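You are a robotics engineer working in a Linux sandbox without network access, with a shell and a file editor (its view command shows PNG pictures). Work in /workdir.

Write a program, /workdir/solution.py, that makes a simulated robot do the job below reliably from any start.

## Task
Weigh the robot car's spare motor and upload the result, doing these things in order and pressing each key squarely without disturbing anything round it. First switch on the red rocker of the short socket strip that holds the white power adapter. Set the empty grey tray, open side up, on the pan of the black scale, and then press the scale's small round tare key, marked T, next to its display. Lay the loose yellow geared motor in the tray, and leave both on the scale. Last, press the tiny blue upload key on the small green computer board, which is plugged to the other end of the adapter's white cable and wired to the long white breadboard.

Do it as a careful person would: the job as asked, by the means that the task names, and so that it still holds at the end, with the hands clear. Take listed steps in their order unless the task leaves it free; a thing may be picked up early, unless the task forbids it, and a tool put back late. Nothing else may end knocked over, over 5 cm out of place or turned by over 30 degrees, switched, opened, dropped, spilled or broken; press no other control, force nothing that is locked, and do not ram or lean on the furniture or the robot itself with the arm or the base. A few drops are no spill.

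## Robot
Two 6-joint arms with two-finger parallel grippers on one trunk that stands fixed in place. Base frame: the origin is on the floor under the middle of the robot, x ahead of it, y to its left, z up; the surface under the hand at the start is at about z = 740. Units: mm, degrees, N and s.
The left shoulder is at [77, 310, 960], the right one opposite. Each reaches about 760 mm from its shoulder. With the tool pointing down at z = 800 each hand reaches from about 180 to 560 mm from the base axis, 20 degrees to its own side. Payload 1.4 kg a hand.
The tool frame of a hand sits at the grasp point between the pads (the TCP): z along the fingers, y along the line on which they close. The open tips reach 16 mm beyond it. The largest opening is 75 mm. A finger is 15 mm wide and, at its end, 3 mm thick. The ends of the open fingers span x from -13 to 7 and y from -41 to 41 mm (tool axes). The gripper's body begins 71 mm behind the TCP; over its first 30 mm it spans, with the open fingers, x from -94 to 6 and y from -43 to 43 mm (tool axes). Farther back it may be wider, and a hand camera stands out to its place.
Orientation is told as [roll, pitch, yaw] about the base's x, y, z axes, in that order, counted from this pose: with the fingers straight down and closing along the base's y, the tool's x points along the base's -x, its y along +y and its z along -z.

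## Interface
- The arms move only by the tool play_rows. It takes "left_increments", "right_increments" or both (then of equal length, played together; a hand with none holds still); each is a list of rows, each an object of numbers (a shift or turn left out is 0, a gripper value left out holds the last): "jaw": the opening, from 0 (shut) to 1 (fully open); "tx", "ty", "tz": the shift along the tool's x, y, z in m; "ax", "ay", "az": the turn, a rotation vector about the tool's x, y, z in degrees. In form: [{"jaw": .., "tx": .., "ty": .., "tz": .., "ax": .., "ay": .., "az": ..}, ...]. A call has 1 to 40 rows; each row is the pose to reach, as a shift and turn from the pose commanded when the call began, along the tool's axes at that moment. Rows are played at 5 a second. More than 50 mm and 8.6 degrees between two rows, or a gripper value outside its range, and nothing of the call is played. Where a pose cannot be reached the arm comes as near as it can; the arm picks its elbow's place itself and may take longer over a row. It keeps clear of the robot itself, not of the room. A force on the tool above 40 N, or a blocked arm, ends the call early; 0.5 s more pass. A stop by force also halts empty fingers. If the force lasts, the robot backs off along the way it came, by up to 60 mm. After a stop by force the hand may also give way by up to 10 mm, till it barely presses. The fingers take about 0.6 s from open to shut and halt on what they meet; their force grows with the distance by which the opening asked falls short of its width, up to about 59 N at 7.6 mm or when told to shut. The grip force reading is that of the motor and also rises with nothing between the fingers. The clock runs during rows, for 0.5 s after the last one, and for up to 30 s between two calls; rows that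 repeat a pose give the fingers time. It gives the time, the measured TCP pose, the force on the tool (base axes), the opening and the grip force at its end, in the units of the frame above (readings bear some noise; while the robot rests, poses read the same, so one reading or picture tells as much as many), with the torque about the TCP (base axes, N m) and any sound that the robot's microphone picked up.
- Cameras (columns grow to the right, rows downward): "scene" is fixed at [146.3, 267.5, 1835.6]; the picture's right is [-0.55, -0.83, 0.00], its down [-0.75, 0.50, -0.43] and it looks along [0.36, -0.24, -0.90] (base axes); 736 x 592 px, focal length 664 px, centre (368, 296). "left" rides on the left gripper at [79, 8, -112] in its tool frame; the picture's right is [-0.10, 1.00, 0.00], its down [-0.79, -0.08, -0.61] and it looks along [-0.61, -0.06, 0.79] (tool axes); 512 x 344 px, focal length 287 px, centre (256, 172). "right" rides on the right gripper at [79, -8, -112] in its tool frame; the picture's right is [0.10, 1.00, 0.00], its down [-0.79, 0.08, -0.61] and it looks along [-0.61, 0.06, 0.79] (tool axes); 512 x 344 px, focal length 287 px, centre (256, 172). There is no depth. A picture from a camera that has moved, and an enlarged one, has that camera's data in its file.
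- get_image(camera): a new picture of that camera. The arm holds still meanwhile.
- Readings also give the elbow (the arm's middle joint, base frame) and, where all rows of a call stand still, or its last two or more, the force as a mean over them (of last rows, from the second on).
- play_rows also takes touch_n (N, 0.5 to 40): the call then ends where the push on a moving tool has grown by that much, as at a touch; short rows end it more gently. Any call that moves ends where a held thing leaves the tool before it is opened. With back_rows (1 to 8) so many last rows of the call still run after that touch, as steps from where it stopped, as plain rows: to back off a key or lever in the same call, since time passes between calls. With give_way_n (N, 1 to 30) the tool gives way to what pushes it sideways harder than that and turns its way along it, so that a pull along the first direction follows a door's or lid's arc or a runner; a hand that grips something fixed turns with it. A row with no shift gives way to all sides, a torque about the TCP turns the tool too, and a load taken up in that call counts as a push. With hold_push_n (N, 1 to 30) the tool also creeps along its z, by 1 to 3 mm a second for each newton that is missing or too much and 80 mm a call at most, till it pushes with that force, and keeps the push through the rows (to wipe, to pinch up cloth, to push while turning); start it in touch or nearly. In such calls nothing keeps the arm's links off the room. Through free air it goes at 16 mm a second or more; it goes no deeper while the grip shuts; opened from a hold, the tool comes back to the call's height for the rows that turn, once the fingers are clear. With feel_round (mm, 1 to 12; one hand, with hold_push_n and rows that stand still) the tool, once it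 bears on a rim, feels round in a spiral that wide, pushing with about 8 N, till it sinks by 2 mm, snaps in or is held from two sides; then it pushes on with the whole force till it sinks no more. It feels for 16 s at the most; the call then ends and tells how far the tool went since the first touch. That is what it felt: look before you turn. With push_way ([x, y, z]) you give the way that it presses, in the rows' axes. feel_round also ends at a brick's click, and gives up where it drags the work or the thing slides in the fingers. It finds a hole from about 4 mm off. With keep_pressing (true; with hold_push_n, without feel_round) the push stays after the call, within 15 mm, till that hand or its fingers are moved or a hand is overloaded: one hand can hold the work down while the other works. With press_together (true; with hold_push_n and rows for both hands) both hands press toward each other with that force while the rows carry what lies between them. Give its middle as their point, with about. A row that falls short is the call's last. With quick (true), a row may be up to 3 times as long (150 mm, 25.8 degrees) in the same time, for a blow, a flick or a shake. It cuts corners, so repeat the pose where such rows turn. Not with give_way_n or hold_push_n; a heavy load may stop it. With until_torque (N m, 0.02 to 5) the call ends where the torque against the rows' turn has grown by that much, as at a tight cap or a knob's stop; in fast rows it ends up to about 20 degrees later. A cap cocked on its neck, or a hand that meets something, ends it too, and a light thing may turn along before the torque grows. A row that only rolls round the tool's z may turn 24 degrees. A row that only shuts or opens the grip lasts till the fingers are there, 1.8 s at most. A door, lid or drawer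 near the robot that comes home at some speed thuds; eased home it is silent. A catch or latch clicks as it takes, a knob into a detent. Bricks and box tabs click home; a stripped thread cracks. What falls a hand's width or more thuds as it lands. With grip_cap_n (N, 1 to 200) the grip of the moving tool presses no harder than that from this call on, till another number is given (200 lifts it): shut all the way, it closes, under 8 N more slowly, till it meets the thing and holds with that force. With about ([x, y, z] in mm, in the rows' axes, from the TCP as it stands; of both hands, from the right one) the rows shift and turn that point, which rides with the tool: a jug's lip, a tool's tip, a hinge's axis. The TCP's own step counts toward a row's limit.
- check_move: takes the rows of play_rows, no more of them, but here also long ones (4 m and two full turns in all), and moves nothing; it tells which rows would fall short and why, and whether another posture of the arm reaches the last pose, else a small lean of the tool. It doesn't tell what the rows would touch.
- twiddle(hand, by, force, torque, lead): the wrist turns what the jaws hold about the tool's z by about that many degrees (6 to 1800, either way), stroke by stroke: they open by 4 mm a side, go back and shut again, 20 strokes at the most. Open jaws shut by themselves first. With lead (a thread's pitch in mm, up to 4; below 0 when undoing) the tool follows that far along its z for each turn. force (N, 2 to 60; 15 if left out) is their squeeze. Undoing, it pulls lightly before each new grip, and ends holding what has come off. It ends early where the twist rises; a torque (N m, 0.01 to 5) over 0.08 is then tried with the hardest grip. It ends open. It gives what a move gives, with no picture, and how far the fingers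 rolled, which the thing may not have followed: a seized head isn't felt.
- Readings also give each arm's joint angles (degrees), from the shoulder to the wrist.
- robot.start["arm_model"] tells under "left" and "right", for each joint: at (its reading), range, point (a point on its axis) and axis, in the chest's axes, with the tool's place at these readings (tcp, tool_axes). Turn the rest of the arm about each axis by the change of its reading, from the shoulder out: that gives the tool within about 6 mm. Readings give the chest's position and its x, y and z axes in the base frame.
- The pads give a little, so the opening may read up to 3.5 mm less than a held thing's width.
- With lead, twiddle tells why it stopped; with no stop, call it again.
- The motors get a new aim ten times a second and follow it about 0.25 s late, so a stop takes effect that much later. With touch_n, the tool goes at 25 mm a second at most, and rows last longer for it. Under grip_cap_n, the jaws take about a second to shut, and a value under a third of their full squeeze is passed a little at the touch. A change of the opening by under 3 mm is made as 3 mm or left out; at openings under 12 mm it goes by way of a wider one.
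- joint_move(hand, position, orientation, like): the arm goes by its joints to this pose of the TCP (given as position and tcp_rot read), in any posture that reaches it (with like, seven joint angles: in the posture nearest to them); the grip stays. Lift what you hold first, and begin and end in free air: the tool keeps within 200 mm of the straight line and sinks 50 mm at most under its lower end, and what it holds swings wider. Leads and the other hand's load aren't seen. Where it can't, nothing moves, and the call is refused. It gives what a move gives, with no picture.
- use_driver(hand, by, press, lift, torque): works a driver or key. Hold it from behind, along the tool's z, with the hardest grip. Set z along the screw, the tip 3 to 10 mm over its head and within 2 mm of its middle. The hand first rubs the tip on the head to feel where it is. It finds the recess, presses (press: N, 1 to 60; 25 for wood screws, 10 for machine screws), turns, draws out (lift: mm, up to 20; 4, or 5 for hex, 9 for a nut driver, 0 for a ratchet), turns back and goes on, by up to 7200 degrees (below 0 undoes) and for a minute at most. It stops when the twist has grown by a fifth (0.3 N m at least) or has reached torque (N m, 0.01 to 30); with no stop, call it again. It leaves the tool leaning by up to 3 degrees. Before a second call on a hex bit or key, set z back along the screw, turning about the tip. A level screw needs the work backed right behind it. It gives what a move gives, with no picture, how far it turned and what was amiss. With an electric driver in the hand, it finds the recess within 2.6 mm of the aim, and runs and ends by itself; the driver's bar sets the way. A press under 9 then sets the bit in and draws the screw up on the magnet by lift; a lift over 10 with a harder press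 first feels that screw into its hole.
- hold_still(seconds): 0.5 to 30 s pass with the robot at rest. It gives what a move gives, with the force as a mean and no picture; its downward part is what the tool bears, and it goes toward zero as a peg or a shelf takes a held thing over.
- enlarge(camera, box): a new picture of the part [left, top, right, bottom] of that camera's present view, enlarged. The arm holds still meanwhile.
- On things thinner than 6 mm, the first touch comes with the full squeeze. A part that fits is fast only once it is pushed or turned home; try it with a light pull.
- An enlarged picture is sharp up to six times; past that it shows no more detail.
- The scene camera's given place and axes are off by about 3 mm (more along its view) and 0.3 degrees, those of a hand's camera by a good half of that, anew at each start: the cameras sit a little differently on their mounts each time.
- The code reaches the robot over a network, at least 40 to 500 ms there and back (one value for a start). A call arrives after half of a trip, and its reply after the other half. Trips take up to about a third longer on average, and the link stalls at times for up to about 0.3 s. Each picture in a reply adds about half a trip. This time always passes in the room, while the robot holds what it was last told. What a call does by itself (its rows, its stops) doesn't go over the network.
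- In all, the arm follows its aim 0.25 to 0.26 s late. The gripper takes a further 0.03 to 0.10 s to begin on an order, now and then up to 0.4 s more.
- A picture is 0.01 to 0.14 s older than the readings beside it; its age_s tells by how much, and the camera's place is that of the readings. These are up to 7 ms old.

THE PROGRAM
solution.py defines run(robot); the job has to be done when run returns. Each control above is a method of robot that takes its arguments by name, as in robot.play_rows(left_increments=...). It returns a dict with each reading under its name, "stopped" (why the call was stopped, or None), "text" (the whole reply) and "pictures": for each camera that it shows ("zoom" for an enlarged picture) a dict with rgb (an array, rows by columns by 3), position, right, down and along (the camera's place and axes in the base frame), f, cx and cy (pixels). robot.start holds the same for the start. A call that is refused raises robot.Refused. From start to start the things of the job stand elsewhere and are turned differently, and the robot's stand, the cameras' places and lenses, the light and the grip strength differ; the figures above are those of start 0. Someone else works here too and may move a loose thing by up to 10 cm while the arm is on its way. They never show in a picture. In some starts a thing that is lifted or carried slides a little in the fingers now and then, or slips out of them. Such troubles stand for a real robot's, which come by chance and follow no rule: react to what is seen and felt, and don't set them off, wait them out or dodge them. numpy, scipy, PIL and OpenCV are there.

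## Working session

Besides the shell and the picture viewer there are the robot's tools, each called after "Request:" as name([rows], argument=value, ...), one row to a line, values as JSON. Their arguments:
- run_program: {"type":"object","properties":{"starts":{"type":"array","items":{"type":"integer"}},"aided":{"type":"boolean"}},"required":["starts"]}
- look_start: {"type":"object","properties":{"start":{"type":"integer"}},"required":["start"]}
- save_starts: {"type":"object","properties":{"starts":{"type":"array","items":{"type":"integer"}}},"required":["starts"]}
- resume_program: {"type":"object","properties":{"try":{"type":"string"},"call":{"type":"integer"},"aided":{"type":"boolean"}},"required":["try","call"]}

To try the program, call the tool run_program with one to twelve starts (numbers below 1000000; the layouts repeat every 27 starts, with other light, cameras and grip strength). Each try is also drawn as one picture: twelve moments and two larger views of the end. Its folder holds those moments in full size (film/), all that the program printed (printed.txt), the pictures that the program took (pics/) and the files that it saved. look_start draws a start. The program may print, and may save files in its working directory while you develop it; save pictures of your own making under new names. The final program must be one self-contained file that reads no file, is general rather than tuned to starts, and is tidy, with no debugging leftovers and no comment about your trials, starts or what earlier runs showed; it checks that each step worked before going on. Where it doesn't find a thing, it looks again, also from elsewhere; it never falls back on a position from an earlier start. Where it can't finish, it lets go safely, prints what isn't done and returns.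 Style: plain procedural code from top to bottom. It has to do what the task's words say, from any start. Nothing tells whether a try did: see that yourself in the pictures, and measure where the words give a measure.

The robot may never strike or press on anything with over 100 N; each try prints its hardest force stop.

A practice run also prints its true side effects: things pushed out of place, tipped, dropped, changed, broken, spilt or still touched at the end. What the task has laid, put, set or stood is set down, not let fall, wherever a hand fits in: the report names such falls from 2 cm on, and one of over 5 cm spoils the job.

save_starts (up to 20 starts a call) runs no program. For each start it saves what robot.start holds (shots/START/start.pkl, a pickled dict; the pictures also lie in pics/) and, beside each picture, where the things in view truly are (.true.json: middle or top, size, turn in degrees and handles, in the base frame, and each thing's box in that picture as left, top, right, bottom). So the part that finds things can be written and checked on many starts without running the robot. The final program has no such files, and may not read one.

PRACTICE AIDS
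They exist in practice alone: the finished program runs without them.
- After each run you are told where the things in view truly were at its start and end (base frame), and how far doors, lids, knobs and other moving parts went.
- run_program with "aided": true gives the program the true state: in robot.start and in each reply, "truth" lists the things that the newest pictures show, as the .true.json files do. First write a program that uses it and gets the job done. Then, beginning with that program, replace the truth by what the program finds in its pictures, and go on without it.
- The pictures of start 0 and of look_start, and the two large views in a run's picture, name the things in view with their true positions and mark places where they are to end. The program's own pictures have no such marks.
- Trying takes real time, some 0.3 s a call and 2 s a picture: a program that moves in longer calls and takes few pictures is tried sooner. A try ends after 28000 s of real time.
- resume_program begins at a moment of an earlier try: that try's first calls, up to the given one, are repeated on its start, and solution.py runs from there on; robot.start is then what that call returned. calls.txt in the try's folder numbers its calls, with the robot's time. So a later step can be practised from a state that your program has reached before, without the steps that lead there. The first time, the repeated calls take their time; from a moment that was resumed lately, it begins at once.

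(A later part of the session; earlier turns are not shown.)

```bash
cd /workdir && cat src/c_find.py
```

```text
# ---------------------------------------------------------------- finding the things in a picture

def rocker_candidates(pic, centre, half):
    """Small red patches on a light housing."""
    colour, places, seen = top_view(pic, upright(*centre[:2], BEZEL_Z + 6, 0), half, max(half) / 350)
    light = 0.55 * table_level(colour, seen)
    found = []
    for frame, length, width, _ in blobs(ndimage.binary_closing(redness(colour) > 0.25) & seen, places, 120, 600):
        round_it = colour_at(pic, frame, outline(BEZEL + 16, 0, 10)[0])
        share = np.mean((round_it[:, 1] > light) & (redness(round_it) < 0.1))
        if 14 < length < 31 and 8 < width < 26 and share > 0.6:
            found.append((share, frame))
    return [frame for _, frame in sorted(found, key=lambda item: -item[0])]


def fit_rocker(pic, near):
    """The bezel's frame and whether the I end is down, from a close picture."""
    colour, places, seen = top_view(pic, upright(*near[:2], BEZEL_Z, 0), 55, 0.25)
    red = redness(colour) > 0.3
    body = ndimage.binary_opening(seen & (red | (colour[..., 1] < 0.45 * table_level(colour, seen))), iterations=4)
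    for frame, _, _, cells in blobs(ndimage.binary_fill_holes(body), places, 300, 1000):
        if red[cells].mean() < 0.2:
            continue
        frame, good = fit_edges(pic, -pic['colour'].max(-1), frame, lambda eye: outline(BEZEL, 0.5, 30),
                                (3.0, 2.0, 1.0, 0.6), BEZEL_Z)
        sides = np.sort(good.reshape(4, -1).mean(1))
        if sides[0] < 0.06 or sides[2] < 0.6:
            continue
        face = (from_frame(frame, 7 * UP), frame[1])
        colour, places, seen = top_view(pic, face, (9.0, 4.4), 0.1)
        spots = into_frame(face, places)
        marks = [spots[seen & (redness(colour) < 0.2) & (colour[..., 1] > 1.5 * np.median(colour[..., 1]))
                       & (spots[..., 0] * end > 1)] for end in (1, -1)]
        if min(len(mark) for mark in marks) < 150:
            continue
        bar, ring = sorted(marks, key=lambda mark: mark[:, 1].std())
        eye = into_frame(face, pic['position'])
        bar_is_down = (bar[:, 1].mean() - ring[:, 1].mean()) * eye[1] > 0
        return (frame[0], frame[1] @ turn(UP, 0 if bar[0, 0] > 0 else 180)), bar_is_down
    return None, None


def display_glow(colour):
    """High on the scale's pale green display, low on its black glass even where that shines."""
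    return colour[..., 1] + 5 * (2 * colour[..., 1] - colour[..., 0] - colour[..., 2])


def fit_scale(pic, centre, half):
    """The scale's frame, from its display and the dark pan on one side of it."""
    colour, places, seen = top_view(pic, upright(*centre[:2], SCALE_Z, 0), half, max(half) / 350)
    level = table_level(colour, seen)
    pale = seen & (greenness(colour) > 0.04) & (yellowness(colour) < 0.1) & (colour[..., 1] > 0.55 * level)
    pale = ndimage.binary_fill_holes(ndimage.binary_closing(pale, iterations=2))
    for frame, length, width, cells in blobs(ndimage.binary_opening(pale, iterations=2), places, 800, 2200):
        if not (48 < length < 76 and 18 < width < 36):
            continue
        beside = np.c_[np.linspace(-60, 60, 25), np.full(25, 34.0), np.zeros(25)]
        ahead, behind = (colour_at(pic, frame, beside * [1, side, 1])[:, 1] for side in (1, -1))
        if np.percentile(ahead, 30) > np.percentile(behind, 30):
            frame = (frame[0], frame[1] @ turn(UP, 180))
        size = 2 * int(3 * pic['f'] / np.linalg.norm(frame[0] - pic['position'])) + 1
        glow = cv2.morphologyEx(display_glow(pic['colour']), cv2.MORPH_CLOSE, np.ones((size, size), np.uint8))
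        last = 1.0 if 'opening' in pic else 2.5
        frame, good = fit_edges(pic, glow, frame, lambda eye: outline(DISPLAY, 2, 20), (5.0, 2.5, last), SCALE_Z)
        if good.mean() > 0.6:
            return frame
    return None


def shows_zero(pic, scale):
    """Whether the display's text is as short as one digit and the unit, from a close picture."""
    grey = top_view(pic, scale, DISPLAY / 2 - 4, 0.25)[0][..., 1]
    inked = np.flatnonzero((grey < 0.6 * np.percentile(grey, 85)).sum(1) > 8)
    return len(inked) > 0 and np.ptp(inked) * 0.25 < 33


def off_scale(scale, place):
    """The level way from the nearest point of the scale's top to a place."""
    local = into_frame(scale, place)[:2] - SCALE_MIDDLE[:2]
    return scale[1][:, :2] @ (local - np.clip(local, -SCALE_SIZE / 2, SCALE_SIZE / 2))


def hide_scale(pic, bare, scale):
    """A scene picture in which all that still looks like the bare scale is painted like the table."""
    level = table_level(*top_view(pic, scale, 250, 5.0)[::2])
    changed = np.abs(cv2.blur(pic['colour'] - bare['colour'], (2, 2))).max(-1) > 0.1 * level
    rim = outline(SCALE_SIZE + 10, 0, 2)[0] + SCALE_MIDDLE
    corners = project(pic, from_frame(scale, np.vstack([rim, rim + (TABLE_Z - SCALE_Z) * UP]))).astype(np.int32)
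    hidden = cv2.fillConvexPoly(np.zeros(changed.shape, np.uint8), cv2.convexHull(corners), 1) > 0
    hidden &= ~ndimage.binary_fill_holes(ndimage.binary_closing(changed, iterations=3))
    return dict(pic, colour=np.where(hidden[..., None], level, pic['colour']).astype(np.float32))


def match_tray(pic, centre, half, yaws=range(0, 180, 4)):
    """The best place for a blue-grey rectangle of the tray's size with the lighter table round it, or None."""
    step = 2.5
    colour, places, seen = top_view(pic, upright(*centre + 12 * UP, 0), half, step)
    grey = colour[..., 1] / table_level(colour, seen)
    like = seen & (grey > 0.33) & (grey < 0.76) & (np.abs(cv2.blur(blueness(colour), (3, 3)) - 0.07) < 0.05)
    shade = np.where(seen, np.log(np.clip(grey, 0.45, 0.9)), 0).astype(np.float32)
    spots = np.stack(np.meshgrid(*[np.arange(-48, 49) * step] * 2, [0.0], indexing='ij'), -1)[:, :, 0]

    def mean_over(image, part):
        total, known = (cv2.filter2D(layer.astype(np.float32), -1, part / part.sum(), borderType=cv2.BORDER_CONSTANT)
                        for layer in (image, seen))
        return total / np.maximum(known, 0.4)

    best, slant = (0.2, None), (centre - pic['position']) / (pic['position'] - centre)[2]
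    for yaw in yaws:
        size = TRAY[:2] + TRAY[2] * np.abs(slant @ turn(UP, yaw))[:2]
        beyond = (np.abs(spots @ turn(UP, yaw))[..., :2] - size / 2).max(-1)
        contrast = mean_over(shade, (beyond > 0) & (beyond < 12)) - mean_over(shade, (beyond < 0) & (beyond > -12))
        score = contrast * np.minimum(mean_over(like, beyond < -16) / 0.7, 1)
        cell = np.unravel_index(score.argmax(), score.shape)
        if score[cell] > best[0]:
            best = (score[cell], upright(*places[cell] - 12 * UP, yaw))
    return best[1]


def tray_model(eye):
    """The middle of the rim on the walls that face the eye, its inner edge on the others."""
    points, outward = outline(TRAY - WALL, 9, 30)
    return points - WALL / 2 * outward * ~faces(points, outward, eye)[:, None] + TRAY[2] * UP, outward


def fit_tray(pic, frame):
    """The tray's frame, from its rim, which is lighter than the shaded walls."""
    floor = np.percentile(colour_at(pic, frame, outline(TRAY / 3, 0, 9)[0])[:, 1], 70)
    shade = -cv2.GaussianBlur(np.log(np.minimum(pic['colour'][..., 1], 0.9 * floor) + 10), (0, 0), 0.9)
    frame, good = fit_edges(pic, shade, frame, tray_model, (22.0, 14.0, 8.0, 5.0, 3.5), frame[0][2], rim=True)
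    shown = in_view(pic, project(pic, from_frame(frame, tray_model(UP)[0])))
    return frame if good.sum() > 0.55 * shown.sum() and np.sum(good.reshape(4, -1).sum(1) > 3) >= 3 else None


def motor_candidates(pic, centre, half):
    """Yellow patches of the gearbox's size with the can at one end, the freest first."""
    colour, places, seen = top_view(pic, upright(*centre + 14 * UP, 0), half, max(half) / 350)
    yellow = ndimage.binary_opening(seen & (yellowness(colour) > 0.4), iterations=2)
    found = []
    for frame, length, width, _ in blobs(yellow, places, 550, 2000):
        if not (36 < length < 72 and 14 < width < 38 and length > 1.35 * width):
            continue
        round_it = colour_at(pic, frame, outline((108, 56), 0, 15)[0] - 9 * UP)[:, 1]
        tail = np.array([[length / 2 + x, y, 0] for x in range(2, 18) for y in (-5, 0, 5)])
        ahead, behind = (colour_at(pic, frame, tail * [side, 1, 1])[:, 1] - np.median(round_it) for side in (1, -1))
        if ahead.std() + np.abs(ahead).mean() > behind.std() + np.abs(behind).mean():
            frame = (frame[0], frame[1] @ turn(UP, 180))
        found.append((np.mean(np.abs(np.diff(round_it)) < 0.08 * table_level(colour, seen)),
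                      (from_frame(frame, [-8, 0, -14]), frame[1])))
    return [frame for calm, frame in sorted(found, key=lambda item: -item[0]) if calm > 0.5]


def motor_model(eye):
    points, outward = outline(GEARBOX, 4, 20)
    points = silhouette(points + [GEARBOX_X, 0, 0], outward, GEARBOX[2], eye)
    points[:20] = np.c_[np.full(20, NECK_X), np.linspace(-3, 3, 20), np.full(20, GEARBOX[2] - 0.3)]
    return points, outward


def fit_motor(pic, frame):
    """The motor's frame, from the outline of its yellow part."""
    frame, good = fit_edges(pic, yellowness(pic['colour']), frame, motor_model, (16.0, 8.0, 4.0, 2.0, 1.5), frame[0][2])
    return frame if good.mean() > 0.55 and good[:40].sum() > 8 else None


def board_candidates(pic, centre, half):
    """Places that are rich in the green of a circuit board, the richest first."""
    step = 2.0
    colour, places, seen = top_view(pic, upright(*centre[:2], BOARD_Z + 4, 0), half, step)
    green = seen & (greenness(colour) > 0.07) & (redness(colour) < -0.01)
    green = ndimage.gaussian_filter(green.astype(float), 18 / step)
    peaks = (green == ndimage.maximum_filter(green, int(60 / step))) & (green > 0.02)
    return list(places[peaks][np.argsort(-green[peaks])])


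def fit_board(pic, near):
    """The board's frame, from its gold mounting rings and the blue key beside one of them."""
    step = 0.2
    colour, places, seen = top_view(pic, upright(*near[:2], BOARD_Z, 0), 80, step)
    radius = np.hypot(*np.mgrid[-20:21, -20:21]) * step
    band, rest = (radius > 1.5) & (radius < 2.5), (radius < 0.9) | ((radius > 3.2) & (radius < 4))
    gold = np.clip(yellowness(colour) / 0.35, 0, 1) * (redness(colour) > -0.03)
    score = cv2.filter2D(gold, -1, band / band.sum() - rest / rest.sum())
    cells = np.argwhere((score == ndimage.maximum_filter(score, 21)) & (score > 0.3))
    rings = np.array([places[tuple(cell)] for cell in cells]).reshape(-1, 3)
    blue = ndimage.binary_opening(seen & (blueness(colour) > 0.35), radius < 1.6)
    best = (0.0, None)
    for key_frame, _, _, _ in blobs(blue, places, 12, 110):
        key = project(pic, key_frame[0])
        for first in rings[np.linalg.norm(rings - key_frame[0], axis=1) < 24]:
            for other, model in ((ring, model) for ring in rings for model in RINGS[1:3]):
                stretch = np.linalg.norm(other - first) / np.linalg.norm(model)
                frame = (first, turn(UP, bearing(other - first) - bearing(model)))
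                middle = UPLOAD_KEY - 3.8 * UP
                off = np.linalg.norm(np.cross(from_frame(frame, middle) - pic['position'], pixel_ray(pic, key)))
                if not 0.8 < stretch < 1.25 or off > 4:
                    continue
                gaps = np.linalg.norm(from_frame(frame, RINGS * stretch)[:, None] - rings, axis=2)
                matched = gaps.min(1) < 9
                points = np.vstack([RINGS[matched], middle])
                pixels = np.vstack([project(pic, rings[gaps.argmin(1)[matched]]), key])
                weights = np.repeat(np.r_[np.ones(matched.sum()), 0.3], 2)[:, None]
                frame, misfit = fit_frame(pic, frame, np.repeat(points, 2, 0), np.repeat(pixels, 2, 0),
                                          np.tile(np.eye(2), (len(points), 1)) * weights, 0.4, BOARD_Z)
                close = np.linalg.norm(misfit.reshape(-1, 2), axis=1) < 0.6
                merit = close.sum() - np.abs(misfit).mean()
                if close[-1] and close.sum() >= (4 if 'opening' in pic else 3) and merit > best[0]:
                    best = (merit, frame)
    return best[1]


def fit_fingertip(pic, corner, across):
    """The line of sight to a fingertip that stands dark against the table near the given point, or None."""
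    along = unit(corner - pic['position'])
    outward = unit(np.cross(along, across)) * np.sign(np.cross(along, across) @ -pic['down'])
    colour, places, _ = top_view(pic, (corner, np.c_[np.cross(outward, along), outward, along]), 7, 0.05)
    grey = colour[..., 1]
    dark, light = np.percentile(grey[:, :10], 10), np.percentile(grey[:, -20:], 50)
    finger = grey < np.hypot(dark, light) / 2 ** 0.5
    widths = finger.sum(0)
    if light < 1.4 * dark or widths[-20:].any() or not widths[:10].all():
        return None
    end = np.flatnonzero(widths > 16)[-1]
    middle = int(np.flatnonzero(finger[:, end - 10]).mean())
    return unit(places[middle, end] - pic['position']) if 30 < widths[end - 10] < 90 else None
```

```bash
cd /workdir && cat src/d_arm.py src/e_press.py
```

```text
# ---------------------------------------------------------------- the arms
# A pose is a frame at the fingers' end.  arm['error'] is the shift and the turn that make the pose as read
# into the pose as last seen against the things.

def forward(arm, joints):
    """The TCP's frame at these joint angles, and a point on and the direction of each joint's axis."""
    model, axes, origin, points, spins = arm['model'], np.eye(3), CHEST, [], []
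    for index, angle in zip(JOINTS, joints):
        points.append(origin + axes @ model['point'][index])
        spins.append(axes @ model['axis'][index])
        axes = axes @ turn(model['axis'][index], angle - model['at'][index])
        origin = points[-1] - axes @ model['point'][index]
    return (origin + axes @ model['tcp'], axes @ np.transpose(model['tool_axes'])), np.array(points), np.array(spins)


def shoulder(arm):
    return CHEST + arm['model']['point'][0]


def heading(arm, place):
    return bearing(place - shoulder(arm))


def radial(arm, place):
    return unit((place - shoulder(arm)) * [1, 1, 0])


def inverse(arm, tcp, seed=None):
    """The joint angles for a frame of the TCP, elbow up, or None."""
    low, high = np.array(arm['model']['range'])[JOINTS].T
    low[2] = 18
    if seed is None:
        pan = heading(arm, tcp[0])
        roll = wrap(bearing(-tcp[1][:, 0]) - pan)
        pan_sign, roll_sign = (np.sign(arm['model']['axis'][index][2]) for index in (0, 6))
        seed = [pan * pan_sign, 45, 70, 60, 90, roll * roll_sign]
    joints = np.clip(seed, low, high)
    for _ in range(40):
        (origin, axes), points, spins = forward(arm, joints)
        error = np.r_[tcp[0] - origin, 200 * np.radians(rotation_vector(tcp[1] @ axes.T))]
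        if np.linalg.norm(error) < 0.005:
            return joints
        jacobian = np.c_[np.cross(spins, origin - points), 200 * spins].T
        step = np.degrees(np.linalg.solve(jacobian.T @ jacobian + 4 * np.eye(6), jacobian.T @ error))
        joints = np.clip(joints + step * min(1.0, 15 / np.abs(step).max()), low, high)
    return None


def tcp_for(arm, pose):
    shift, twist = arm['error']
    axes = rotation(-twist) @ pose[1]
    return pose[0] - shift - axes @ arm['tip'], axes


def pose_of(arm):
    shift, twist = arm['error']
    return from_frame(arm['tcp'], arm['tip']) + shift, rotation(twist) @ arm['tcp'][1]


def reach(arm, pose, seed=None):
    joints = inverse(arm, tcp_for(arm, pose), seed)
    if joints is None:
        raise Trouble('a place is out of the %s arm\'s reach' % arm['hand'])
    return joints


def posture(arm, pose, bend=36):
    """Joint angles for a pose with the wrist off its stops and the elbow bent by more than an angle, or None.

    The straighter the elbow, the more the arm shakes and the falser it reads.
    """
    joints = inverse(arm, tcp_for(arm, pose))
    return joints if joints is not None and joints[2] > bend and abs(joints[3]) < 85 and abs(joints[5]) < 112 else None


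def read(arm, reply):
    hand = arm['hand']
    axes = Rotation.from_euler('xyz', reply[hand + '_tcp_rot'], degrees=True).as_matrix() @ DOWN
    arm['tcp'] = (np.array(reply[hand + '_position']), axes)
    joints = np.array(reply[hand + '_joint angles'])[JOINTS]
    exact = inverse(arm, arm['tcp'], joints)
    arm.update(joints=joints if exact is None else exact, opening=reply[hand + '_opening'], reply=reply)


def make_arm(robot, hand):
    arm = dict(robot=robot, hand=hand, model=robot.start['arm_model'][hand], tip=TIP, white=np.ones(3),
               error=np.zeros((2, 3)), calibrated=False, holding=False, tries=0)
    read(arm, robot.start)
    pic = robot.start['pictures'][hand]
    arm['lens'] = {name: pic[name] @ arm['tcp'][1] for name in ('right', 'down', 'along')}
    arm['lens'].update({name: pic[name] for name in ('f', 'cx', 'cy')}, position=into_frame(arm['tcp'], pic['position']))
    arm['aim'] = arm['joints']
    return arm


def arrive(arm, reply, aim):
    read(arm, reply)
    arm['aim'] = arm['joints'] if reply['stopped'] else aim
    if reply['stopped']:
        raise Trouble('the %s arm was stopped: %s' % (arm['hand'], reply['stopped']))


def play(arm, aims, jaw=None):
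    """Play one row for each set of joint angles."""
    start, rows = forward(arm, arm['aim'])[0], []
    for aim in aims:
        origin, axes = forward(arm, aim)[0]
        numbers = np.r_[into_frame(start, origin) / 1000, rotation_vector(start[1].T @ axes)]
        rows.append(dict(zip(('tx', 'ty', 'tz', 'ax', 'ay', 'az'), numbers.tolist())))
        if jaw is not None:
            rows[-1]['jaw'] = float(jaw) / 75
    arrive(arm, arm['robot'].play_rows(**{arm['hand'] + '_increments': rows}), aims[-1])


def follow(arm, path, jaw=None):
    """Go through joint angles, the aim of each joint leading it by as much as its friction holds it back."""
    before, lead, aims = arm['joints'], arm['aim'] - arm['joints'], []
    low, high = np.minimum(lead, -PLAY), np.maximum(lead, PLAY)
    for joints in path:
        lead = np.clip(lead + 6 * (joints - before), low, high)
        aims.append(joints + lead)
        before = joints
    for first in range(0, len(aims), 40):
        play(arm, aims[first:first + 40], jaw)


def line(start, end, step):
    """Frames from one to another, easing in and out, at most about a step apart."""
    spin = rotation_vector(end[1] @ start[1].T)
    count = int(1.6 * max(np.linalg.norm(end[0] - start[0]) / step, np.linalg.norm(spin) / min(6, step / 4))) + 1
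    shares = (1 - np.cos(np.linspace(0, np.pi, count + 1)[1:])) / 2
    return [(start[0] + share * (end[0] - start[0]), rotation(share * spin) @ start[1]) for share in shares]


def glide(arm, pose, step=25.0, jaw=None):
    """Move the fingers' end straight to a pose."""
    path = [arm['joints']]
    for between in line(pose_of(arm), pose, step):
        path.append(reach(arm, between, path[-1]))
    follow(arm, path[1:], jaw)


def levers(arm, joints):
    """How the fingers' end moves with each joint, in mm a degree."""
    tcp, points, spins = forward(arm, joints)
    return np.radians(np.cross(spins, from_frame(tcp, arm['tip']) - points))


def creep(arm, place, step):
    """A step down the plumb line through a place.  The wrist alone makes the sideways part: the big joints stick."""
    tip, axes = pose_of(arm)
    joints = reach(arm, (tip - step * UP, axes), arm['joints'])
    joints[3:5] += np.linalg.solve(levers(arm, joints)[3:5, :2].T, 0.7 * (place - tip)[:2])
    follow(arm, [(arm['joints'] + joints) / 2, joints])


def swing(arm, place, step):
    """A step down by the shoulder alone, once the wrist has put the fingers' end on the arc that leads to a place.

    Friction keeps the other joints still, so this is more exact than creeping.
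    """
    for nudge in range(8):
        way, ways = place - pose_of(arm)[0], levers(arm, arm['joints'])
        turns = np.linalg.solve(ways[[1, 3, 4]].T, way)
        miss = np.linalg.norm((way - ways[1] * way[2] / ways[1, 2])[:2])
        if way[2] > -4.5 or miss < max(0.5 + 0.05 * nudge, -way[2] / 12):
            break
        follow(arm, [arm['joints'] + np.r_[0, 0, 0, 0.7 * turns[1:], 0]])
    drop = np.eye(6)[1] * -step / ways[1, 2]
    follow(arm, [arm['joints'] + drop / 2, arm['joints'] + drop])


def lower(arm, place, lowest, stepper=creep):
    """Step down toward a place and on, till a thing holds the hand up or clicks (True) or it is at its lowest."""
    short, free_lead = 0.0, arm['aim'] - arm['joints']
    while short < 5.0 and not heard(arm, 'click'):
        height = pose_of(arm)[0][2]
        if height < lowest + 1:
            return False
        step = np.clip((height - place[2]) / 3, 2.0, 6.0)
        stepper(arm, place, step)
        short = max(0.0, short + 0.75 * min(step, 3.0) - (height - pose_of(arm)[0][2]))
        if short == 0:
            free_lead = arm['aim'] - arm['joints']
    arm['touch'] = arm['joints'] + free_lead
    return True


def heard(arm, sound):
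    return any(line.startswith('heard') and sound in line for line in arm['reply']['text'].splitlines())


def set_jaw(arm, opening):
    play(arm, [arm['aim']] * 2, opening)


def rest(arm, seconds):
    read(arm, arm['robot'].hold_still(seconds=seconds))


def travel(arm, pose):
    """Swing by the joints to a pose high above the table."""
    joints = reach(arm, pose)
    origin, axes = forward(arm, joints)[0]
    angles = Rotation.from_matrix(axes @ DOWN).as_euler('xyz', degrees=True)
    reply = arm['robot'].joint_move(hand=arm['hand'], position=origin.tolist(), orientation=angles.tolist(),
                                    like=np.insert(joints, 2, 0).tolist())
    arrive(arm, reply, joints)


def raised(arm, pose, height):
    """A pose this far above another, drawn back toward the shoulder and leant outward as far as the arm needs."""
    inward = -radial(arm, pose[0])
    for effort in range(24):
        for lean in range(min(effort, 8) + 1):
            above = (pose[0] + height * UP + 12 * (effort - lean) * inward, turn(np.cross(UP, inward), 4 * lean) @ pose[1])
            joints = inverse(arm, tcp_for(arm, above))
            if joints is not None and joints[2] > 46 and joints[3] < 83:
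                return above
    raise Trouble('a place is out of the %s arm\'s reach' % arm['hand'])


def aloft(arm, pose):
    return raised(arm, pose, max(0.0, TABLE_Z + 175 - pose[0][2]))


def withdraw(arm):
    """Lift the hand clear of everything on the table, at first straight up."""
    tip, axes = pose_of(arm)
    if tip[2] < TABLE_Z + 60:
        glide(arm, raised(arm, (tip, axes), TABLE_Z + 75 - tip[2]), 12.0)
    if tip[2] < TABLE_Z + 150:
        glide(arm, aloft(arm, (tip, axes)))


def go_over(arm, pose):
    withdraw(arm)
    travel(arm, aloft(arm, pose))


def park(arm):
    """Put the arm out to its side, out of the scene camera's way."""
    place = np.array([270.0, SIDE[arm['hand']] * 450, 1000])
    if np.linalg.norm(arm['tcp'][0] - place) > 60:
        withdraw(arm)
        travel(arm, (place + arm['error'][0], rotation(arm['error'][1]) @ DOWN))


def nearest(arms, place):
    return min(arms, key=lambda arm: np.linalg.norm(shoulder(arm) - place))


# ---------------------------------------------------------------- looking

def zoom(robot, camera, view, centre, radius):
    """An enlarged picture of a ball's worth of a camera's view."""
    size = 2 * np.array([view['cx'], view['cy']])
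    half = size / size[1] * view['f'] * radius / ((centre - view['position']) @ view['along'])
    half = np.clip(half, size / 12, size / 2)
    middle = np.clip(project(view, centre), half, size - half)
    box = np.round(np.r_[middle - half, middle + half]).astype(int)
    return dict(robot.enlarge(camera=camera, box=box.tolist())['pictures']['zoom'])


def hand_picture(arm, centre=None, radius=None):
    """A picture from the hand, enlarged round a place if one is given, its camera set right by the arm's error."""
    robot, pose = arm['robot'], pose_of(arm)
    view = dict(arm['lens'], position=from_frame(pose, arm['lens']['position'] - arm['tip']))
    view.update({name: pose[1] @ view[name] for name in ('right', 'down', 'along')})
    if centre is None:
        pic = dict(robot.get_image(camera=arm['hand'])['pictures'][arm['hand']])
    else:
        pic = zoom(robot, arm['hand'], view, centre, radius)
    shift, twist = arm['error'][0], rotation(arm['error'][1])
    pic.update({name: twist @ pic[name] for name in ('right', 'down', 'along')})
    pic['position'] = pose[0] + twist @ (pic['position'] + shift - pose[0])
    pic.update(colour=(pic['rgb'] / arm['white']).astype(np.float32), opening=arm['opening'], slack=(25.0, 6.0),
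               owner=arm)
    return pic


def sight(arm, frame, fit, middle=None, radius=None):
    """Look at a thing whose frame is known and set the arm's error by it.

    fit(pic, frame) finds the frame in a picture of a ball, whose middle is given in that frame.
    Returns how far this moves the estimate of the fingers' end, or None if the thing isn't there.
    """
    rest(arm, 0.7)
    seen = fit(hand_picture(arm, None if middle is None else from_frame(frame, middle), radius), frame)
    if seen is None:
        return None
    tip, fix = pose_of(arm)[0], frame[1] @ seen[1].T
    change = from_frame(frame, into_frame(seen, tip)) - tip
    error = np.array([arm['error'][0] + change, rotation_vector(fix @ rotation(arm['error'][1]))])
    if np.linalg.norm(error[0]) > 55 or np.linalg.norm(error[1]) > 14:
        return None
    arm['error'] = error
    return np.linalg.norm(change)


def calibrate(arm, spots):
    """Over bare table, learn the hand camera's white and where it sees the fingers' end."""
    for spot in spots:
        axes = turn(UP, heading(arm, spot)) @ DOWN
        pose = (spot + 75 * UP + 45 * axes[:, 0], axes)
        if posture(arm, pose) is None:
            continue
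        go_over(arm, pose)
        glide(arm, pose, jaw=45)
        rest(arm, 0.6)
        corners = [from_frame(arm['tcp'], (CORNER + [0, arm['opening'] / 2, 0]) * [1, side, 1]) for side in (1, -1)]
        pic = hand_picture(arm, np.mean(corners, 0), 24)
        rays = [fit_fingertip(pic, corner, arm['tcp'][1][:, 1]) for corner in corners]
        if rays[0] is not None and rays[1] is not None:
            ranges = np.linalg.lstsq(np.c_[rays[0], -rays[1]], corners[0] - corners[1], rcond=None)[0]
            shift = (pic['position'] + ranges @ rays / 2 - np.mean(corners, 0)) @ arm['tcp'][1]
            if np.linalg.norm(shift) < 12:
                table = np.median(pic['rgb'][:len(pic['rgb']) // 4].reshape(-1, 3), 0)
                arm.update(tip=TIP + shift, white=table / table[1], calibrated=True)
                return
    raise Trouble('the %s hand camera found no bare table to see its fingers against' % arm['hand'])


def scene_picture(scene, centre=None, radius=None):
    """A new picture from the scene camera, enlarged round a place if one is given."""
    if centre is None:
        pic = dict(scene['robot'].get_image(camera='scene')['pictures']['scene'])
    else:
        pic = zoom(scene['robot'], 'scene', scene['view'], centre, radius)
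    pic.update(colour=(pic['rgb'] / scene['white']).astype(np.float32), slack=(0.1, 0.1), owner=scene)
    return pic


def enlarged(pic, centre, radius):
    """A closer picture from the camera that took a picture."""
    return (hand_picture if 'opening' in pic else scene_picture)(pic['owner'], centre, radius)


def make_scene(robot):
    view = dict(robot.start['pictures']['scene'])
    view['colour'] = view['rgb'].astype(np.float32)
    colour, _, seen = top_view(view, upright(*BENCH, 0), 250, 4.0)
    table = np.median(colour[seen & (colour[..., 1] >= np.percentile(colour[seen][:, 1], 65))], 0)
    return dict(robot=robot, view=view, white=table / table[1], scale=None)


def free_room(pic):
    """Places on the table and how far each is from the nearest thing or edge."""
    step = 3.0
    colour, places, seen = top_view(pic, upright(*BENCH, 0), BENCH_HALF, step)
    grey = colour[..., 1]
    bare = seen & (grey > 0.68 * table_level(colour, seen)) & (np.ptp(colour, axis=-1) < 0.1 * grey)
    bare &= np.abs(grey - ndimage.median_filter(grey, 7)) < 0.08 * grey
    return places.reshape(-1, 3), step * ndimage.distance_transform_edt(np.pad(bare, 1))[1:-1, 1:-1].ravel()


def bare_spots(arm, pic):
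    """A few wide bare places on the table that are handy for an arm, the best first."""
    places, room = free_room(pic)
    away = np.abs(np.linalg.norm((places - shoulder(arm))[:, :2], axis=1) - 370)
    merit = np.minimum(room, 80) - 0.3 * away - np.maximum(320 - places[:, 0], 0)
    spots = []
    for _ in range(6):
        spots.append(places[merit.argmax()])
        merit[np.linalg.norm(places - spots[-1], axis=1) < 50] = -np.inf
    return spots


# ---------------------------------------------------------------- pressing keys

def press_axes(arm, key):
    """The steepest tool that reaches a key with ease: leaning away from the shoulder, the long edge of its end level."""
    for tilt in range(0, 58, 2):
        axes = turn(UP, heading(arm, key)) @ turn([0, -1, 0], tilt) @ turn(UP, 90) @ DOWN
        if posture(arm, (key + 20 * UP, axes), 56) is not None:
            return axes
    raise Trouble('a key is out of the %s arm\'s reach' % arm['hand'])


def over(key, axes, height):
    """The pose that holds the lowest edge of the fingers' end this far above a key."""
    return key + height * UP + np.clip(4 * axes[2, 1], -1, 1) * TIP_EDGE * axes[:, 1], axes


def aim_at(arm, frame, spot, fit, middle, radius):
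    """Bring the shut fingers over a spot of a thing, till two looks agree on where they are."""
    key = from_frame(frame, spot)
    axes = press_axes(arm, key)
    go_over(arm, over(key, axes, 0))
    margin = 25
    for _ in range(8):
        if posture(arm, (key, axes), 52) is None or posture(arm, (key, axes), 66) is not None:
            axes = press_axes(arm, key)
        hover = key + 9 * radial(arm, key) - 7 * axes[:, 0]
        if margin:
            glide(arm, raised(arm, over(hover, axes, 0), 55 + margin / 2.5), jaw=0)
        else:
            glide(arm, over(hover, axes, 48), 15.0)
            glide(arm, over(hover, axes, 30), 6.0)
        change = sight(arm, frame, fit, middle, radius + margin)
        if change is not None and margin == 0 and change < 5 and np.linalg.norm((pose_of(arm)[0] - hover)[:2]) < 8:
            return
        margin = margin + 25 if change is None else 0
    raise Trouble('the %s hand camera got no steady sight of a key' % arm['hand'])


def push(arm, force):
    """Add a force step by step, up to 8 N, till a key clicks, and then two steps more; tells whether it clicked.

    Each soft joint is wound up by its share of the force, so that the fingers don't skid.
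    """
    wind = np.degrees(levers(arm, arm['joints'])) @ force / STIFFNESS
    for _ in range(round(8 / np.linalg.norm(force))):
        if not heard(arm, 'click'):
            play(arm, [arm['aim'] + wind * steps for steps in (0.5, 1)])
    clicked = heard(arm, 'click')
    if clicked:
        play(arm, [arm['aim'] + wind * steps for steps in (0.5, 1, 1.5, 2)])
    return clicked


def press(arm, key, force):
    """Press the key that the fingers are over and lift them off it the way they came; tells whether it clicked."""
    place = over(key, pose_of(arm)[1], 0)[0] + NUDGES[arm['tries']] * radial(arm, key)
    if not lower(arm, place, key[2] - 7, swing):
        arm['touch'], clicked = arm['aim'], False
    else:
        clicked = push(arm, force)
    rise = np.eye(6)[1] * 40 / levers(arm, arm['joints'])[1, 2]
    play(arm, [(arm['aim'] + arm['touch']) / 2] + [arm['touch'] + share * rise for share in np.linspace(0, 1, 6)])
    return clicked
```

```bash
cd /workdir && cat src/f_carry.py src/z_run.py
```

```text
# ---------------------------------------------------------------- moving things
# A hold is the hand's pose in the frame of the thing that it grips.

def held_pose(frame, hold, height=0.0):
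    return from_frame(frame, hold[0]) + height * UP, frame[1] @ hold[1]


def holds_at(place, yaw, pitches, leans):
    """Holds that close across a direction, either way round, pitched along it and leaning across it; with costs.

    A positive pitch brings the wide side of the fingers down toward the table, a negative one the camera.
    """
    return [(max(-pitch / 12, (pitch / 12) ** 2) + abs(lean) / 2.5,
             (place + abs(lean) / 6 * UP, turn(UP, yaw + side) @ rotation([lean, 0, 0]) @ rotation([0, pitch, 0]) @ DOWN))
            for side in (0, 180) for pitch in pitches for lean in leans]


def finger_cost(pic, level, pose, sides, opening):
    """A cost for poses at which a finger would come down close to some other thing."""
    spots = [[x, side * (opening / 2 + y), 0] for side in sides for x in (-12, 0, 12) for y in (2, 12)]
    colour = colour_at(pic, (pose[0] + 8 * UP, pose[1]), spots)
    return 6 * np.mean((colour[:, 1] < 0.45 * level) | (yellowness(colour) > 0.3))


def usable(arm, pose, bend):
    """Whether the arm reaches a pose and the hand keeps off the robot's stand there, both truly and as it is read."""
    bulk = np.vstack([from_frame(pose, BULK), from_frame(tcp_for(arm, pose), BULK + TIP)])
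    return not np.any((bulk[:, 0] < STAND_X) & (bulk[:, 2] < STAND_Z)) and posture(arm, pose, bend) is not None


def carry_frames(start, goal, spin, clearance, shares):
    """A thing's frames on the straight way to above a goal, level and at the height that clearance(place) gives."""
    places = start[0] + np.outer(shares, goal[0] - start[0])
    return [upright(*place[:2], clearance(place), bearing(start[1][:, 0]) + share * spin)
            for place, share in zip(places, shares)]


def plan_move(arm, start, holds, goals, clearance):
    """The cheapest hold and goal for which the whole way is usable, and the thing's turn on the way.

    After repeated failures the holds' costs are shuffled, so that another one gets a try.
    """
    options = []
    shuffle = 2 * max(arm['tries'] - 2, 0) * np.random.default_rng(arm['tries']).random(len(holds))
    for (hold_cost, hold), extra in zip(holds, shuffle):
        grasp = held_pose(start, hold)
        if not (usable(arm, grasp, 36) and usable(arm, held_pose(start, hold, 45), 36)):
            continue
        for goal_cost, goal in goals:
            place = held_pose(goal, hold)
            headings = [heading(arm, pose[0]) for pose in (grasp, place)]
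            rolls = wrap(np.array([bearing(pose[1][:, 1]) - 90 for pose in (grasp, place)]) - headings)
            rough = headings[1] + rolls[1] - headings[0] - rolls[0]
            spin = rough + wrap(bearing(goal[1][:, 0]) - bearing(start[1][:, 0]) - rough)
            if abs(rolls[1]) < 115:
                cost = hold_cost + extra + goal_cost + abs(spin) / 150 + (abs(rolls[0]) > 100)
                options.append((cost, hold, goal, spin))
    for bend in (46, 36):
        for _, hold, goal, spin in sorted(options, key=lambda option: option[0]):
            way = carry_frames(start, goal, spin, clearance, np.linspace(1, 0, 9)) + [goal]
            if all(usable(arm, held_pose(frame, hold), bend) for frame in way):
                return hold, goal, spin
    raise Trouble('the %s arm has no way to take a thing to its place' % arm['hand'])


def viewpoint(axes, centre, distance, slant):
    """The pose from which the hand camera sees a place at a distance and at an angle to the fingers."""
    return centre - axes @ (LENS - TIP + distance * turn([0, -1, 0], slant)[:, 2]), axes


def approach(arm, view, jaw, frame, fit, middle, radius):
    """Look at a thing from a viewpoint, or from farther back, till a look agrees with what was known before."""
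    axes, centre, distance, slant = view
    misses = 0
    for _ in range(6):
        glide(arm, raised(arm, viewpoint(axes, centre, distance + 35 * misses, slant), 0), jaw=jaw)
        change = sight(arm, frame, fit, middle, radius + 30 * misses)
        if change is not None and change < 5:
            return
        misses += change is None
        if misses > 2:
            break
    raise Trouble('the %s hand camera does not find a thing where it was seen' % arm['hand'])


def sight_scale(arm, scale):
    """Set the arm's error near the pan by a look at the display."""
    view = (turn(UP, heading(arm, scale[0]) + 70) @ DOWN, scale[0], 215, 18)
    go_over(arm, viewpoint(*view))
    approach(arm, view, 0, scale, refit_scale, np.zeros(3), 55)
    arm['error at scale'] = arm['error']


def grip(arm, grasp, opening, least, most):
    """Come down round a thing and shut the fingers on a width between two bounds."""
    glide(arm, (grasp[0] + 45 * UP, grasp[1]), 18.0, opening)
    glide(arm, (grasp[0] + 28 * UP, grasp[1]), 8.0)
    if lower(arm, grasp[0], grasp[0][2]):
        play(arm, [arm['touch']])
        if pose_of(arm)[0][2] > grasp[0][2] + 8:
            raise Trouble('the fingers came down on something')
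    arm['holding'] = True
    set_jaw(arm, 0)
    if not least < arm['opening'] < most:
        set_jaw(arm, opening)
        arm['holding'] = False
        raise Trouble('the fingers did not shut on what was expected')


def carry(arm, start, hold, goal, spin, clearance):
    """Lift what the hand holds and take it to above a goal on the scale."""
    count = int(max(np.linalg.norm(goal[0] - start[0]) / 9, abs(spin) / 3.5)) + 2
    shares = (1 - np.cos(np.linspace(0, np.pi, count + 1))) / 2
    frames, first_error = carry_frames(start, goal, spin, clearance, shares), arm['error']
    for _ in range(2):
        glide(arm, held_pose(frames[0], hold), 8.0)
    path = [arm['joints']]
    for share, frame in zip(shares[1:], frames[1:]):
        arm['error'] = first_error + share * (arm['error at scale'] - first_error)
        path.append(reach(arm, held_pose(frame, hold), path[-1]))
    for first in range(1, len(path), 12):
        follow(arm, path[first:first + 12])


def set_down(arm, place):
    """Lower what the hand holds till it stands, let go of it and lift the fingers straight out."""
    if lower(arm, place, min(place[2] - 25, TABLE_Z)):
        play(arm, [arm['touch']] * 2)
    for opening in arm['opening'] + np.array([6, 18]):
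        set_jaw(arm, min(opening, 75))
    arm['holding'] = False
    glide(arm, (pose_of(arm)[0] + 40 * UP, pose_of(arm)[1]), 8.0)


def let_go(arm):
    """Set down whatever the hand may still hold, right where it is."""
    if arm['holding']:
        rest(arm, 1.0)
        if arm['opening'] > 0.7:
            set_down(arm, pose_of(arm)[0])
        arm['holding'] = False


def move_tray(arm, pic, tray, scale):
    """Take the tray by a wall and set it on the pan, its long side along the scale's front."""
    level, holds = table_level(*top_view(pic, tray, 250, 5.0)[::2]), []
    for wall, yaw in ((TRAY[0] / 2, 0), (TRAY[1] / 2, 90), (TRAY[0] / 2, 180), (TRAY[1] / 2, 270)):
        for aside in (0, 20, -20):
            for cost, hold in holds_at(turn(UP, yaw) @ [wall - WALL / 2, aside, 6], yaw + 90, range(-24, 13, 12), [0]):
                outer = np.sign(hold[1][:, 1] @ turn(UP, yaw)[:, 0])
                holds.append((cost + abs(aside) / 8 + finger_cost(pic, level, held_pose(tray, hold), [outer], 30), hold))
    goals = [(abs(askew) / 8, (from_frame(scale, PAN), scale[1] @ turn(UP, yaw + askew)))
             for yaw in (0, 180) for askew in (0, 10, -10, 20, -20)]

    def clearance(place):
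        return SCALE_Z + 18

    sight_scale(arm, scale)
    hold, goal, spin = plan_move(arm, tray, holds, goals, clearance)
    grasp = held_pose(tray, hold)
    centre = tray[0] + 0.7 * grasp[1][:, 1] * ((grasp[0] - tray[0]) @ grasp[1][:, 1])
    views = [(grasp[1], centre, 290, 27), (grasp[1], grasp[0], 196, 24)]
    go_over(arm, viewpoint(*views[0]))
    if tray[0][2] == TABLE_Z:
        for view in views:
            approach(arm, view, 30, tray, refit_tray, 11 * UP, 200)
    grip(arm, grasp, 30, 0.7, 6)
    carry(arm, tray, hold, goal, spin, clearance)
    set_down(arm, held_pose(goal, hold)[0])


def move_motor(arm, pic, motor, tray):
    """Take the motor by its gearbox and lay it in the tray or, if no one hold serves for that, at a handier place."""
    level = table_level(*top_view(pic, motor, 250, 5.0)[::2])
    holds = [(cost + finger_cost(pic, level, held_pose(motor, hold), [1, -1], 40), hold)
             for cost, hold in holds_at(MOTOR_HOLD, 0, range(-36, 25, 12), range(-24, 25, 12))]
    inward = tray[1][:, 0] * np.sign((shoulder(arm) - tray[0]) @ tray[1][:, 0])
    goals = [(shift / 30, upright(*(tray[0] + shift * inward + 2 * UP), yaw))
             for shift in (0, 12, 22) for yaw in range(0, 360, 15)]
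    halfway = bare_spots(arm, pic)[0]
    goals += [(12, upright(*halfway, yaw)) for yaw in range(0, 360, 30)]

    def clearance(place):
        beyond = np.max(np.abs(into_frame(tray, place)[:2]) - TRAY[:2] / 2)
        return np.interp(beyond, [45, 85], [tray[0][2] + TRAY[2] + 16, SCALE_Z + 14])

    arm['error'] = arm['error at scale']
    hold, goal, spin = plan_move(arm, motor, holds, goals, clearance)
    grasp = held_pose(motor, hold)
    view = (grasp[1], motor[0], 205, 26 + 17 * min(grasp[1][2, 0], 0))
    go_over(arm, viewpoint(*view))
    approach(arm, view, 40, motor, refit_motor, 11 * UP, 55)
    grip(arm, grasp, 40, 14, 24)
    carry(arm, motor, hold, goal, spin, clearance)
    set_down(arm, held_pose(goal, hold)[0])


def refit_rocker(pic, frame):
    return fit_rocker(pic, frame[0])[0]


def refit_scale(pic, frame):
    return fit_scale(pic, frame[0], (90, 90))


def refit_board(pic, frame):
    return fit_board(pic, from_frame(frame, RINGS.mean(0)))


def refit_tray(pic, frame):
    rough = match_tray(pic, frame[0], (160, 160), bearing(frame[1][:, 0]) + np.arange(-12, 13, 3))
    return rough and fit_tray(dict(pic, slack=(15.0, 4.0)), rough)


def refit_motor(pic, frame):
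    for rough in motor_candidates(pic, frame[0], (70, 70)):
        return fit_motor(dict(pic, slack=(10.0, 1.5)), rough) or rough
    return None


# ---------------------------------------------------------------- the job
# Each find_ function looks round a centre in a picture and gives a thing's frame, or None.

def find_rocker(scene, pic, centre, half):
    for rough in rocker_candidates(pic, centre, half)[:4]:
        frame = refit_rocker(enlarged(pic, rough[0], 60), rough)
        if frame is not None:
            return frame
    return None


def find_scale(scene, pic, centre, half):
    return fit_scale(pic, centre, half)


def find_board(scene, pic, centre, half):
    for near in [near for near in board_candidates(pic, centre, half) if off_scale(scene['scale'], near).any()][:6]:
        frame = fit_board(enlarged(pic, near, 85), near)
        if frame is not None:
            return frame
    return None


def find_tray(scene, pic, centre, half):
    """The tray stands on the table or on the scale, or leans from one to the other."""
    if pic['owner'] is scene:
        pic = hide_scale(pic, scene['bare'], scene['scale'])
    tray = match_tray(pic, centre, half)
    if tray is None:
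        return None
    way = off_scale(scene['scale'], tray[0])
    gap = np.linalg.norm(way)
    if gap == 0:
        return match_tray(pic, np.r_[tray[0][:2], SCALE_Z], (130, 130))
    extent = np.abs(way @ tray[1])[:2] @ TRAY[:2] / 2 / gap
    if gap > extent:
        return tray
    slope = (SCALE_Z - TABLE_Z) / (gap + extent)
    tray = match_tray(pic, tray[0] + slope * extent * UP, (130, 130))
    return tray and (tray[0], turn(np.cross(UP, way), np.degrees(slope)) @ tray[1])


def find_motor(scene, pic, centre, half):
    for motor in motor_candidates(pic, centre, half):
        if not off_scale(scene['scale'], motor[0]).any():
            centre = np.r_[motor[0][:2], SCALE_Z + 2]
            return next(iter(motor_candidates(enlarged(pic, centre, 90), centre, (80, 80))), None)
        return motor
    return None


def ready(arms, pic, place):
    """The arm for a place, with its camera set up."""
    arm = nearest(arms, place)
    if not arm['calibrated']:
        calibrate(arm, bare_spots(arm, pic))
    return arm


def look_down(arms, pic, place):
    """A picture of a place on the table from the nearer hand."""
    arm = ready(arms, pic, place)
    for other in arms:
        if other is not arm:
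            park(other)
    go_over(arm, viewpoint(turn(UP, heading(arm, place) + 90) @ DOWN, np.r_[place[:2], TABLE_Z], 340, 20))
    set_jaw(arm, 75)
    rest(arm, 0.7)
    return hand_picture(arm)


def search(arms, pic, name, find, centre, half):
    """A thing's frame.  If the scene picture doesn't show it, the hands look over the table place by place."""
    scene = pic['owner']
    frame = find(scene, pic, centre, half)
    lookouts = [centre + [x * half[0], y * half[1], 0] for y in (-0.6, -0.2, 0.2, 0.6) for x in (-0.5, 0.0, 0.5)]
    while frame is None and lookouts:
        place = lookouts.pop(0)
        glimpse = find(scene, look_down(arms, pic, place), place, (170, 170))
        if glimpse is not None:
            place = np.r_[glimpse[0][:2], TABLE_Z]
            frame = find(scene, look_down(arms, pic, place), place, (170, 170))
    for arm in arms:
        park(arm)
    if frame is None:
        raise Trouble('the %s was not found' % name)
    return frame


def switch_on(arms, pic):
    rocker = search(arms, pic, 'red rocker', find_rocker, BENCH, BENCH_HALF)
    arm = ready(arms, pic, rocker[0])
    aim_at(arm, rocker, ROCKER_SPOT, refit_rocker, np.zeros(3), 20)
    clicked = press(arm, from_frame(rocker, ROCKER_SPOT), 0.4 * rocker[1][:, 0] - 1.4 * UP)
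    rest(arm, 0.6)
    seen, is_on = fit_rocker(hand_picture(arm, rocker[0], 25), rocker[0])
    return clicked if seen is None else is_on


def tare(arm, scene):
    scale = scene['scale']
    aim_at(arm, scale, TARE_KEY, refit_scale, np.array([12.0, 0, 0]), 42)
    clicked = press(arm, from_frame(scale, TARE_KEY), -2.3 * UP)
    park(arm)
    return clicked and shows_zero(scene_picture(scene, scale[0], 50), scale)


def upload(arms, scene, pic):
    if shows_zero(scene_picture(scene, scene['scale'][0], 50), scene['scale']):
        raise Trouble('the scale shows no weight')
    board = search(arms, pic, 'computer board', find_board, BENCH, BENCH_HALF)
    arm = ready(arms, pic, board[0])
    aim_at(arm, board, UPLOAD_KEY, refit_board, RINGS.mean(0), 48)
    return press(arm, from_frame(board, UPLOAD_KEY), -1.4 * UP)


def survey(arms, scene, done):
    """See how things stand, note their frames in scene and, in done, which steps hold.  Returns the picture."""
    pic = scene_picture(scene)
    scale = search(arms, pic, 'scale', find_scale, BENCH, BENCH_HALF)
    if scene['scale'] is None or np.linalg.norm(scale[0] - scene['scale'][0]) > 8:
        scene.update(scale=scale, bare=pic)
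    if done['power']:
        scene['tray'] = search(arms, pic, 'tray', find_tray, WORK, WORK_HALF)
        done['tray'] = np.linalg.norm(scene['tray'][0] - from_frame(scale, PAN)) < 18
    if done['tare']:
        scene['motor'] = search(arms, pic, 'motor', find_motor, WORK, WORK_HALF)
        corners = into_frame(scene['tray'], from_frame(scene['motor'], outline(MOTOR_SIZE, 3, 2)[0]))
        done['motor'] = np.all(np.abs(corners[:, :2]) < TRAY[:2] / 2)
        done['tare'] = done['tray'] or done['motor']
    done['upload'] &= done['tray'] and done['motor']
    return pic


def try_step(arms, scene, pic, step):
    """Try a step; tells whether it is known to be done.  The next survey tells where moved things have got to."""
    if step == 'power':
        return switch_on(arms, pic)
    if step == 'upload':
        return upload(arms, scene, pic)
    arm = ready(arms, pic, scene['scale'][0])
    if step == 'tare':
        return tare(arm, scene)
    if step == 'tray':
        move_tray(arm, pic, scene['tray'], scene['scale'])
    else:
        move_motor(arm, pic, scene['motor'], scene['tray'])
    return False


def clear(arms):
    """Empty the hands and put both arms out of the way."""
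    for arm in arms:
        let_go(arm)
        park(arm)


def run(robot):
    arms = [make_arm(robot, hand) for hand in SIDE]
    scene = make_scene(robot)
    done, tries = dict.fromkeys(STEPS, False), dict.fromkeys(STEPS, 0)
    step = 'power'
    while tries[step] <= TRIES:
        try:
            clear(arms)
            pic = survey(arms, scene, done)
            if all(done.values()):
                print('The motor is weighed and the result uploaded.')
                return
            step = next(step for step in STEPS if not done[step])
            if tries[step] < TRIES:
                for arm in arms:
                    arm['tries'] = tries[step]
                done[step] = try_step(arms, scene, pic, step)
        except (Trouble, robot.Refused, ValueError, IndexError) as trouble:
            print('Trouble:', trouble)
        tries[step] += 1
    print('Not done:', '; '.join(words for step, words in STEPS.items() if not done[step]) or 'the last check')
```

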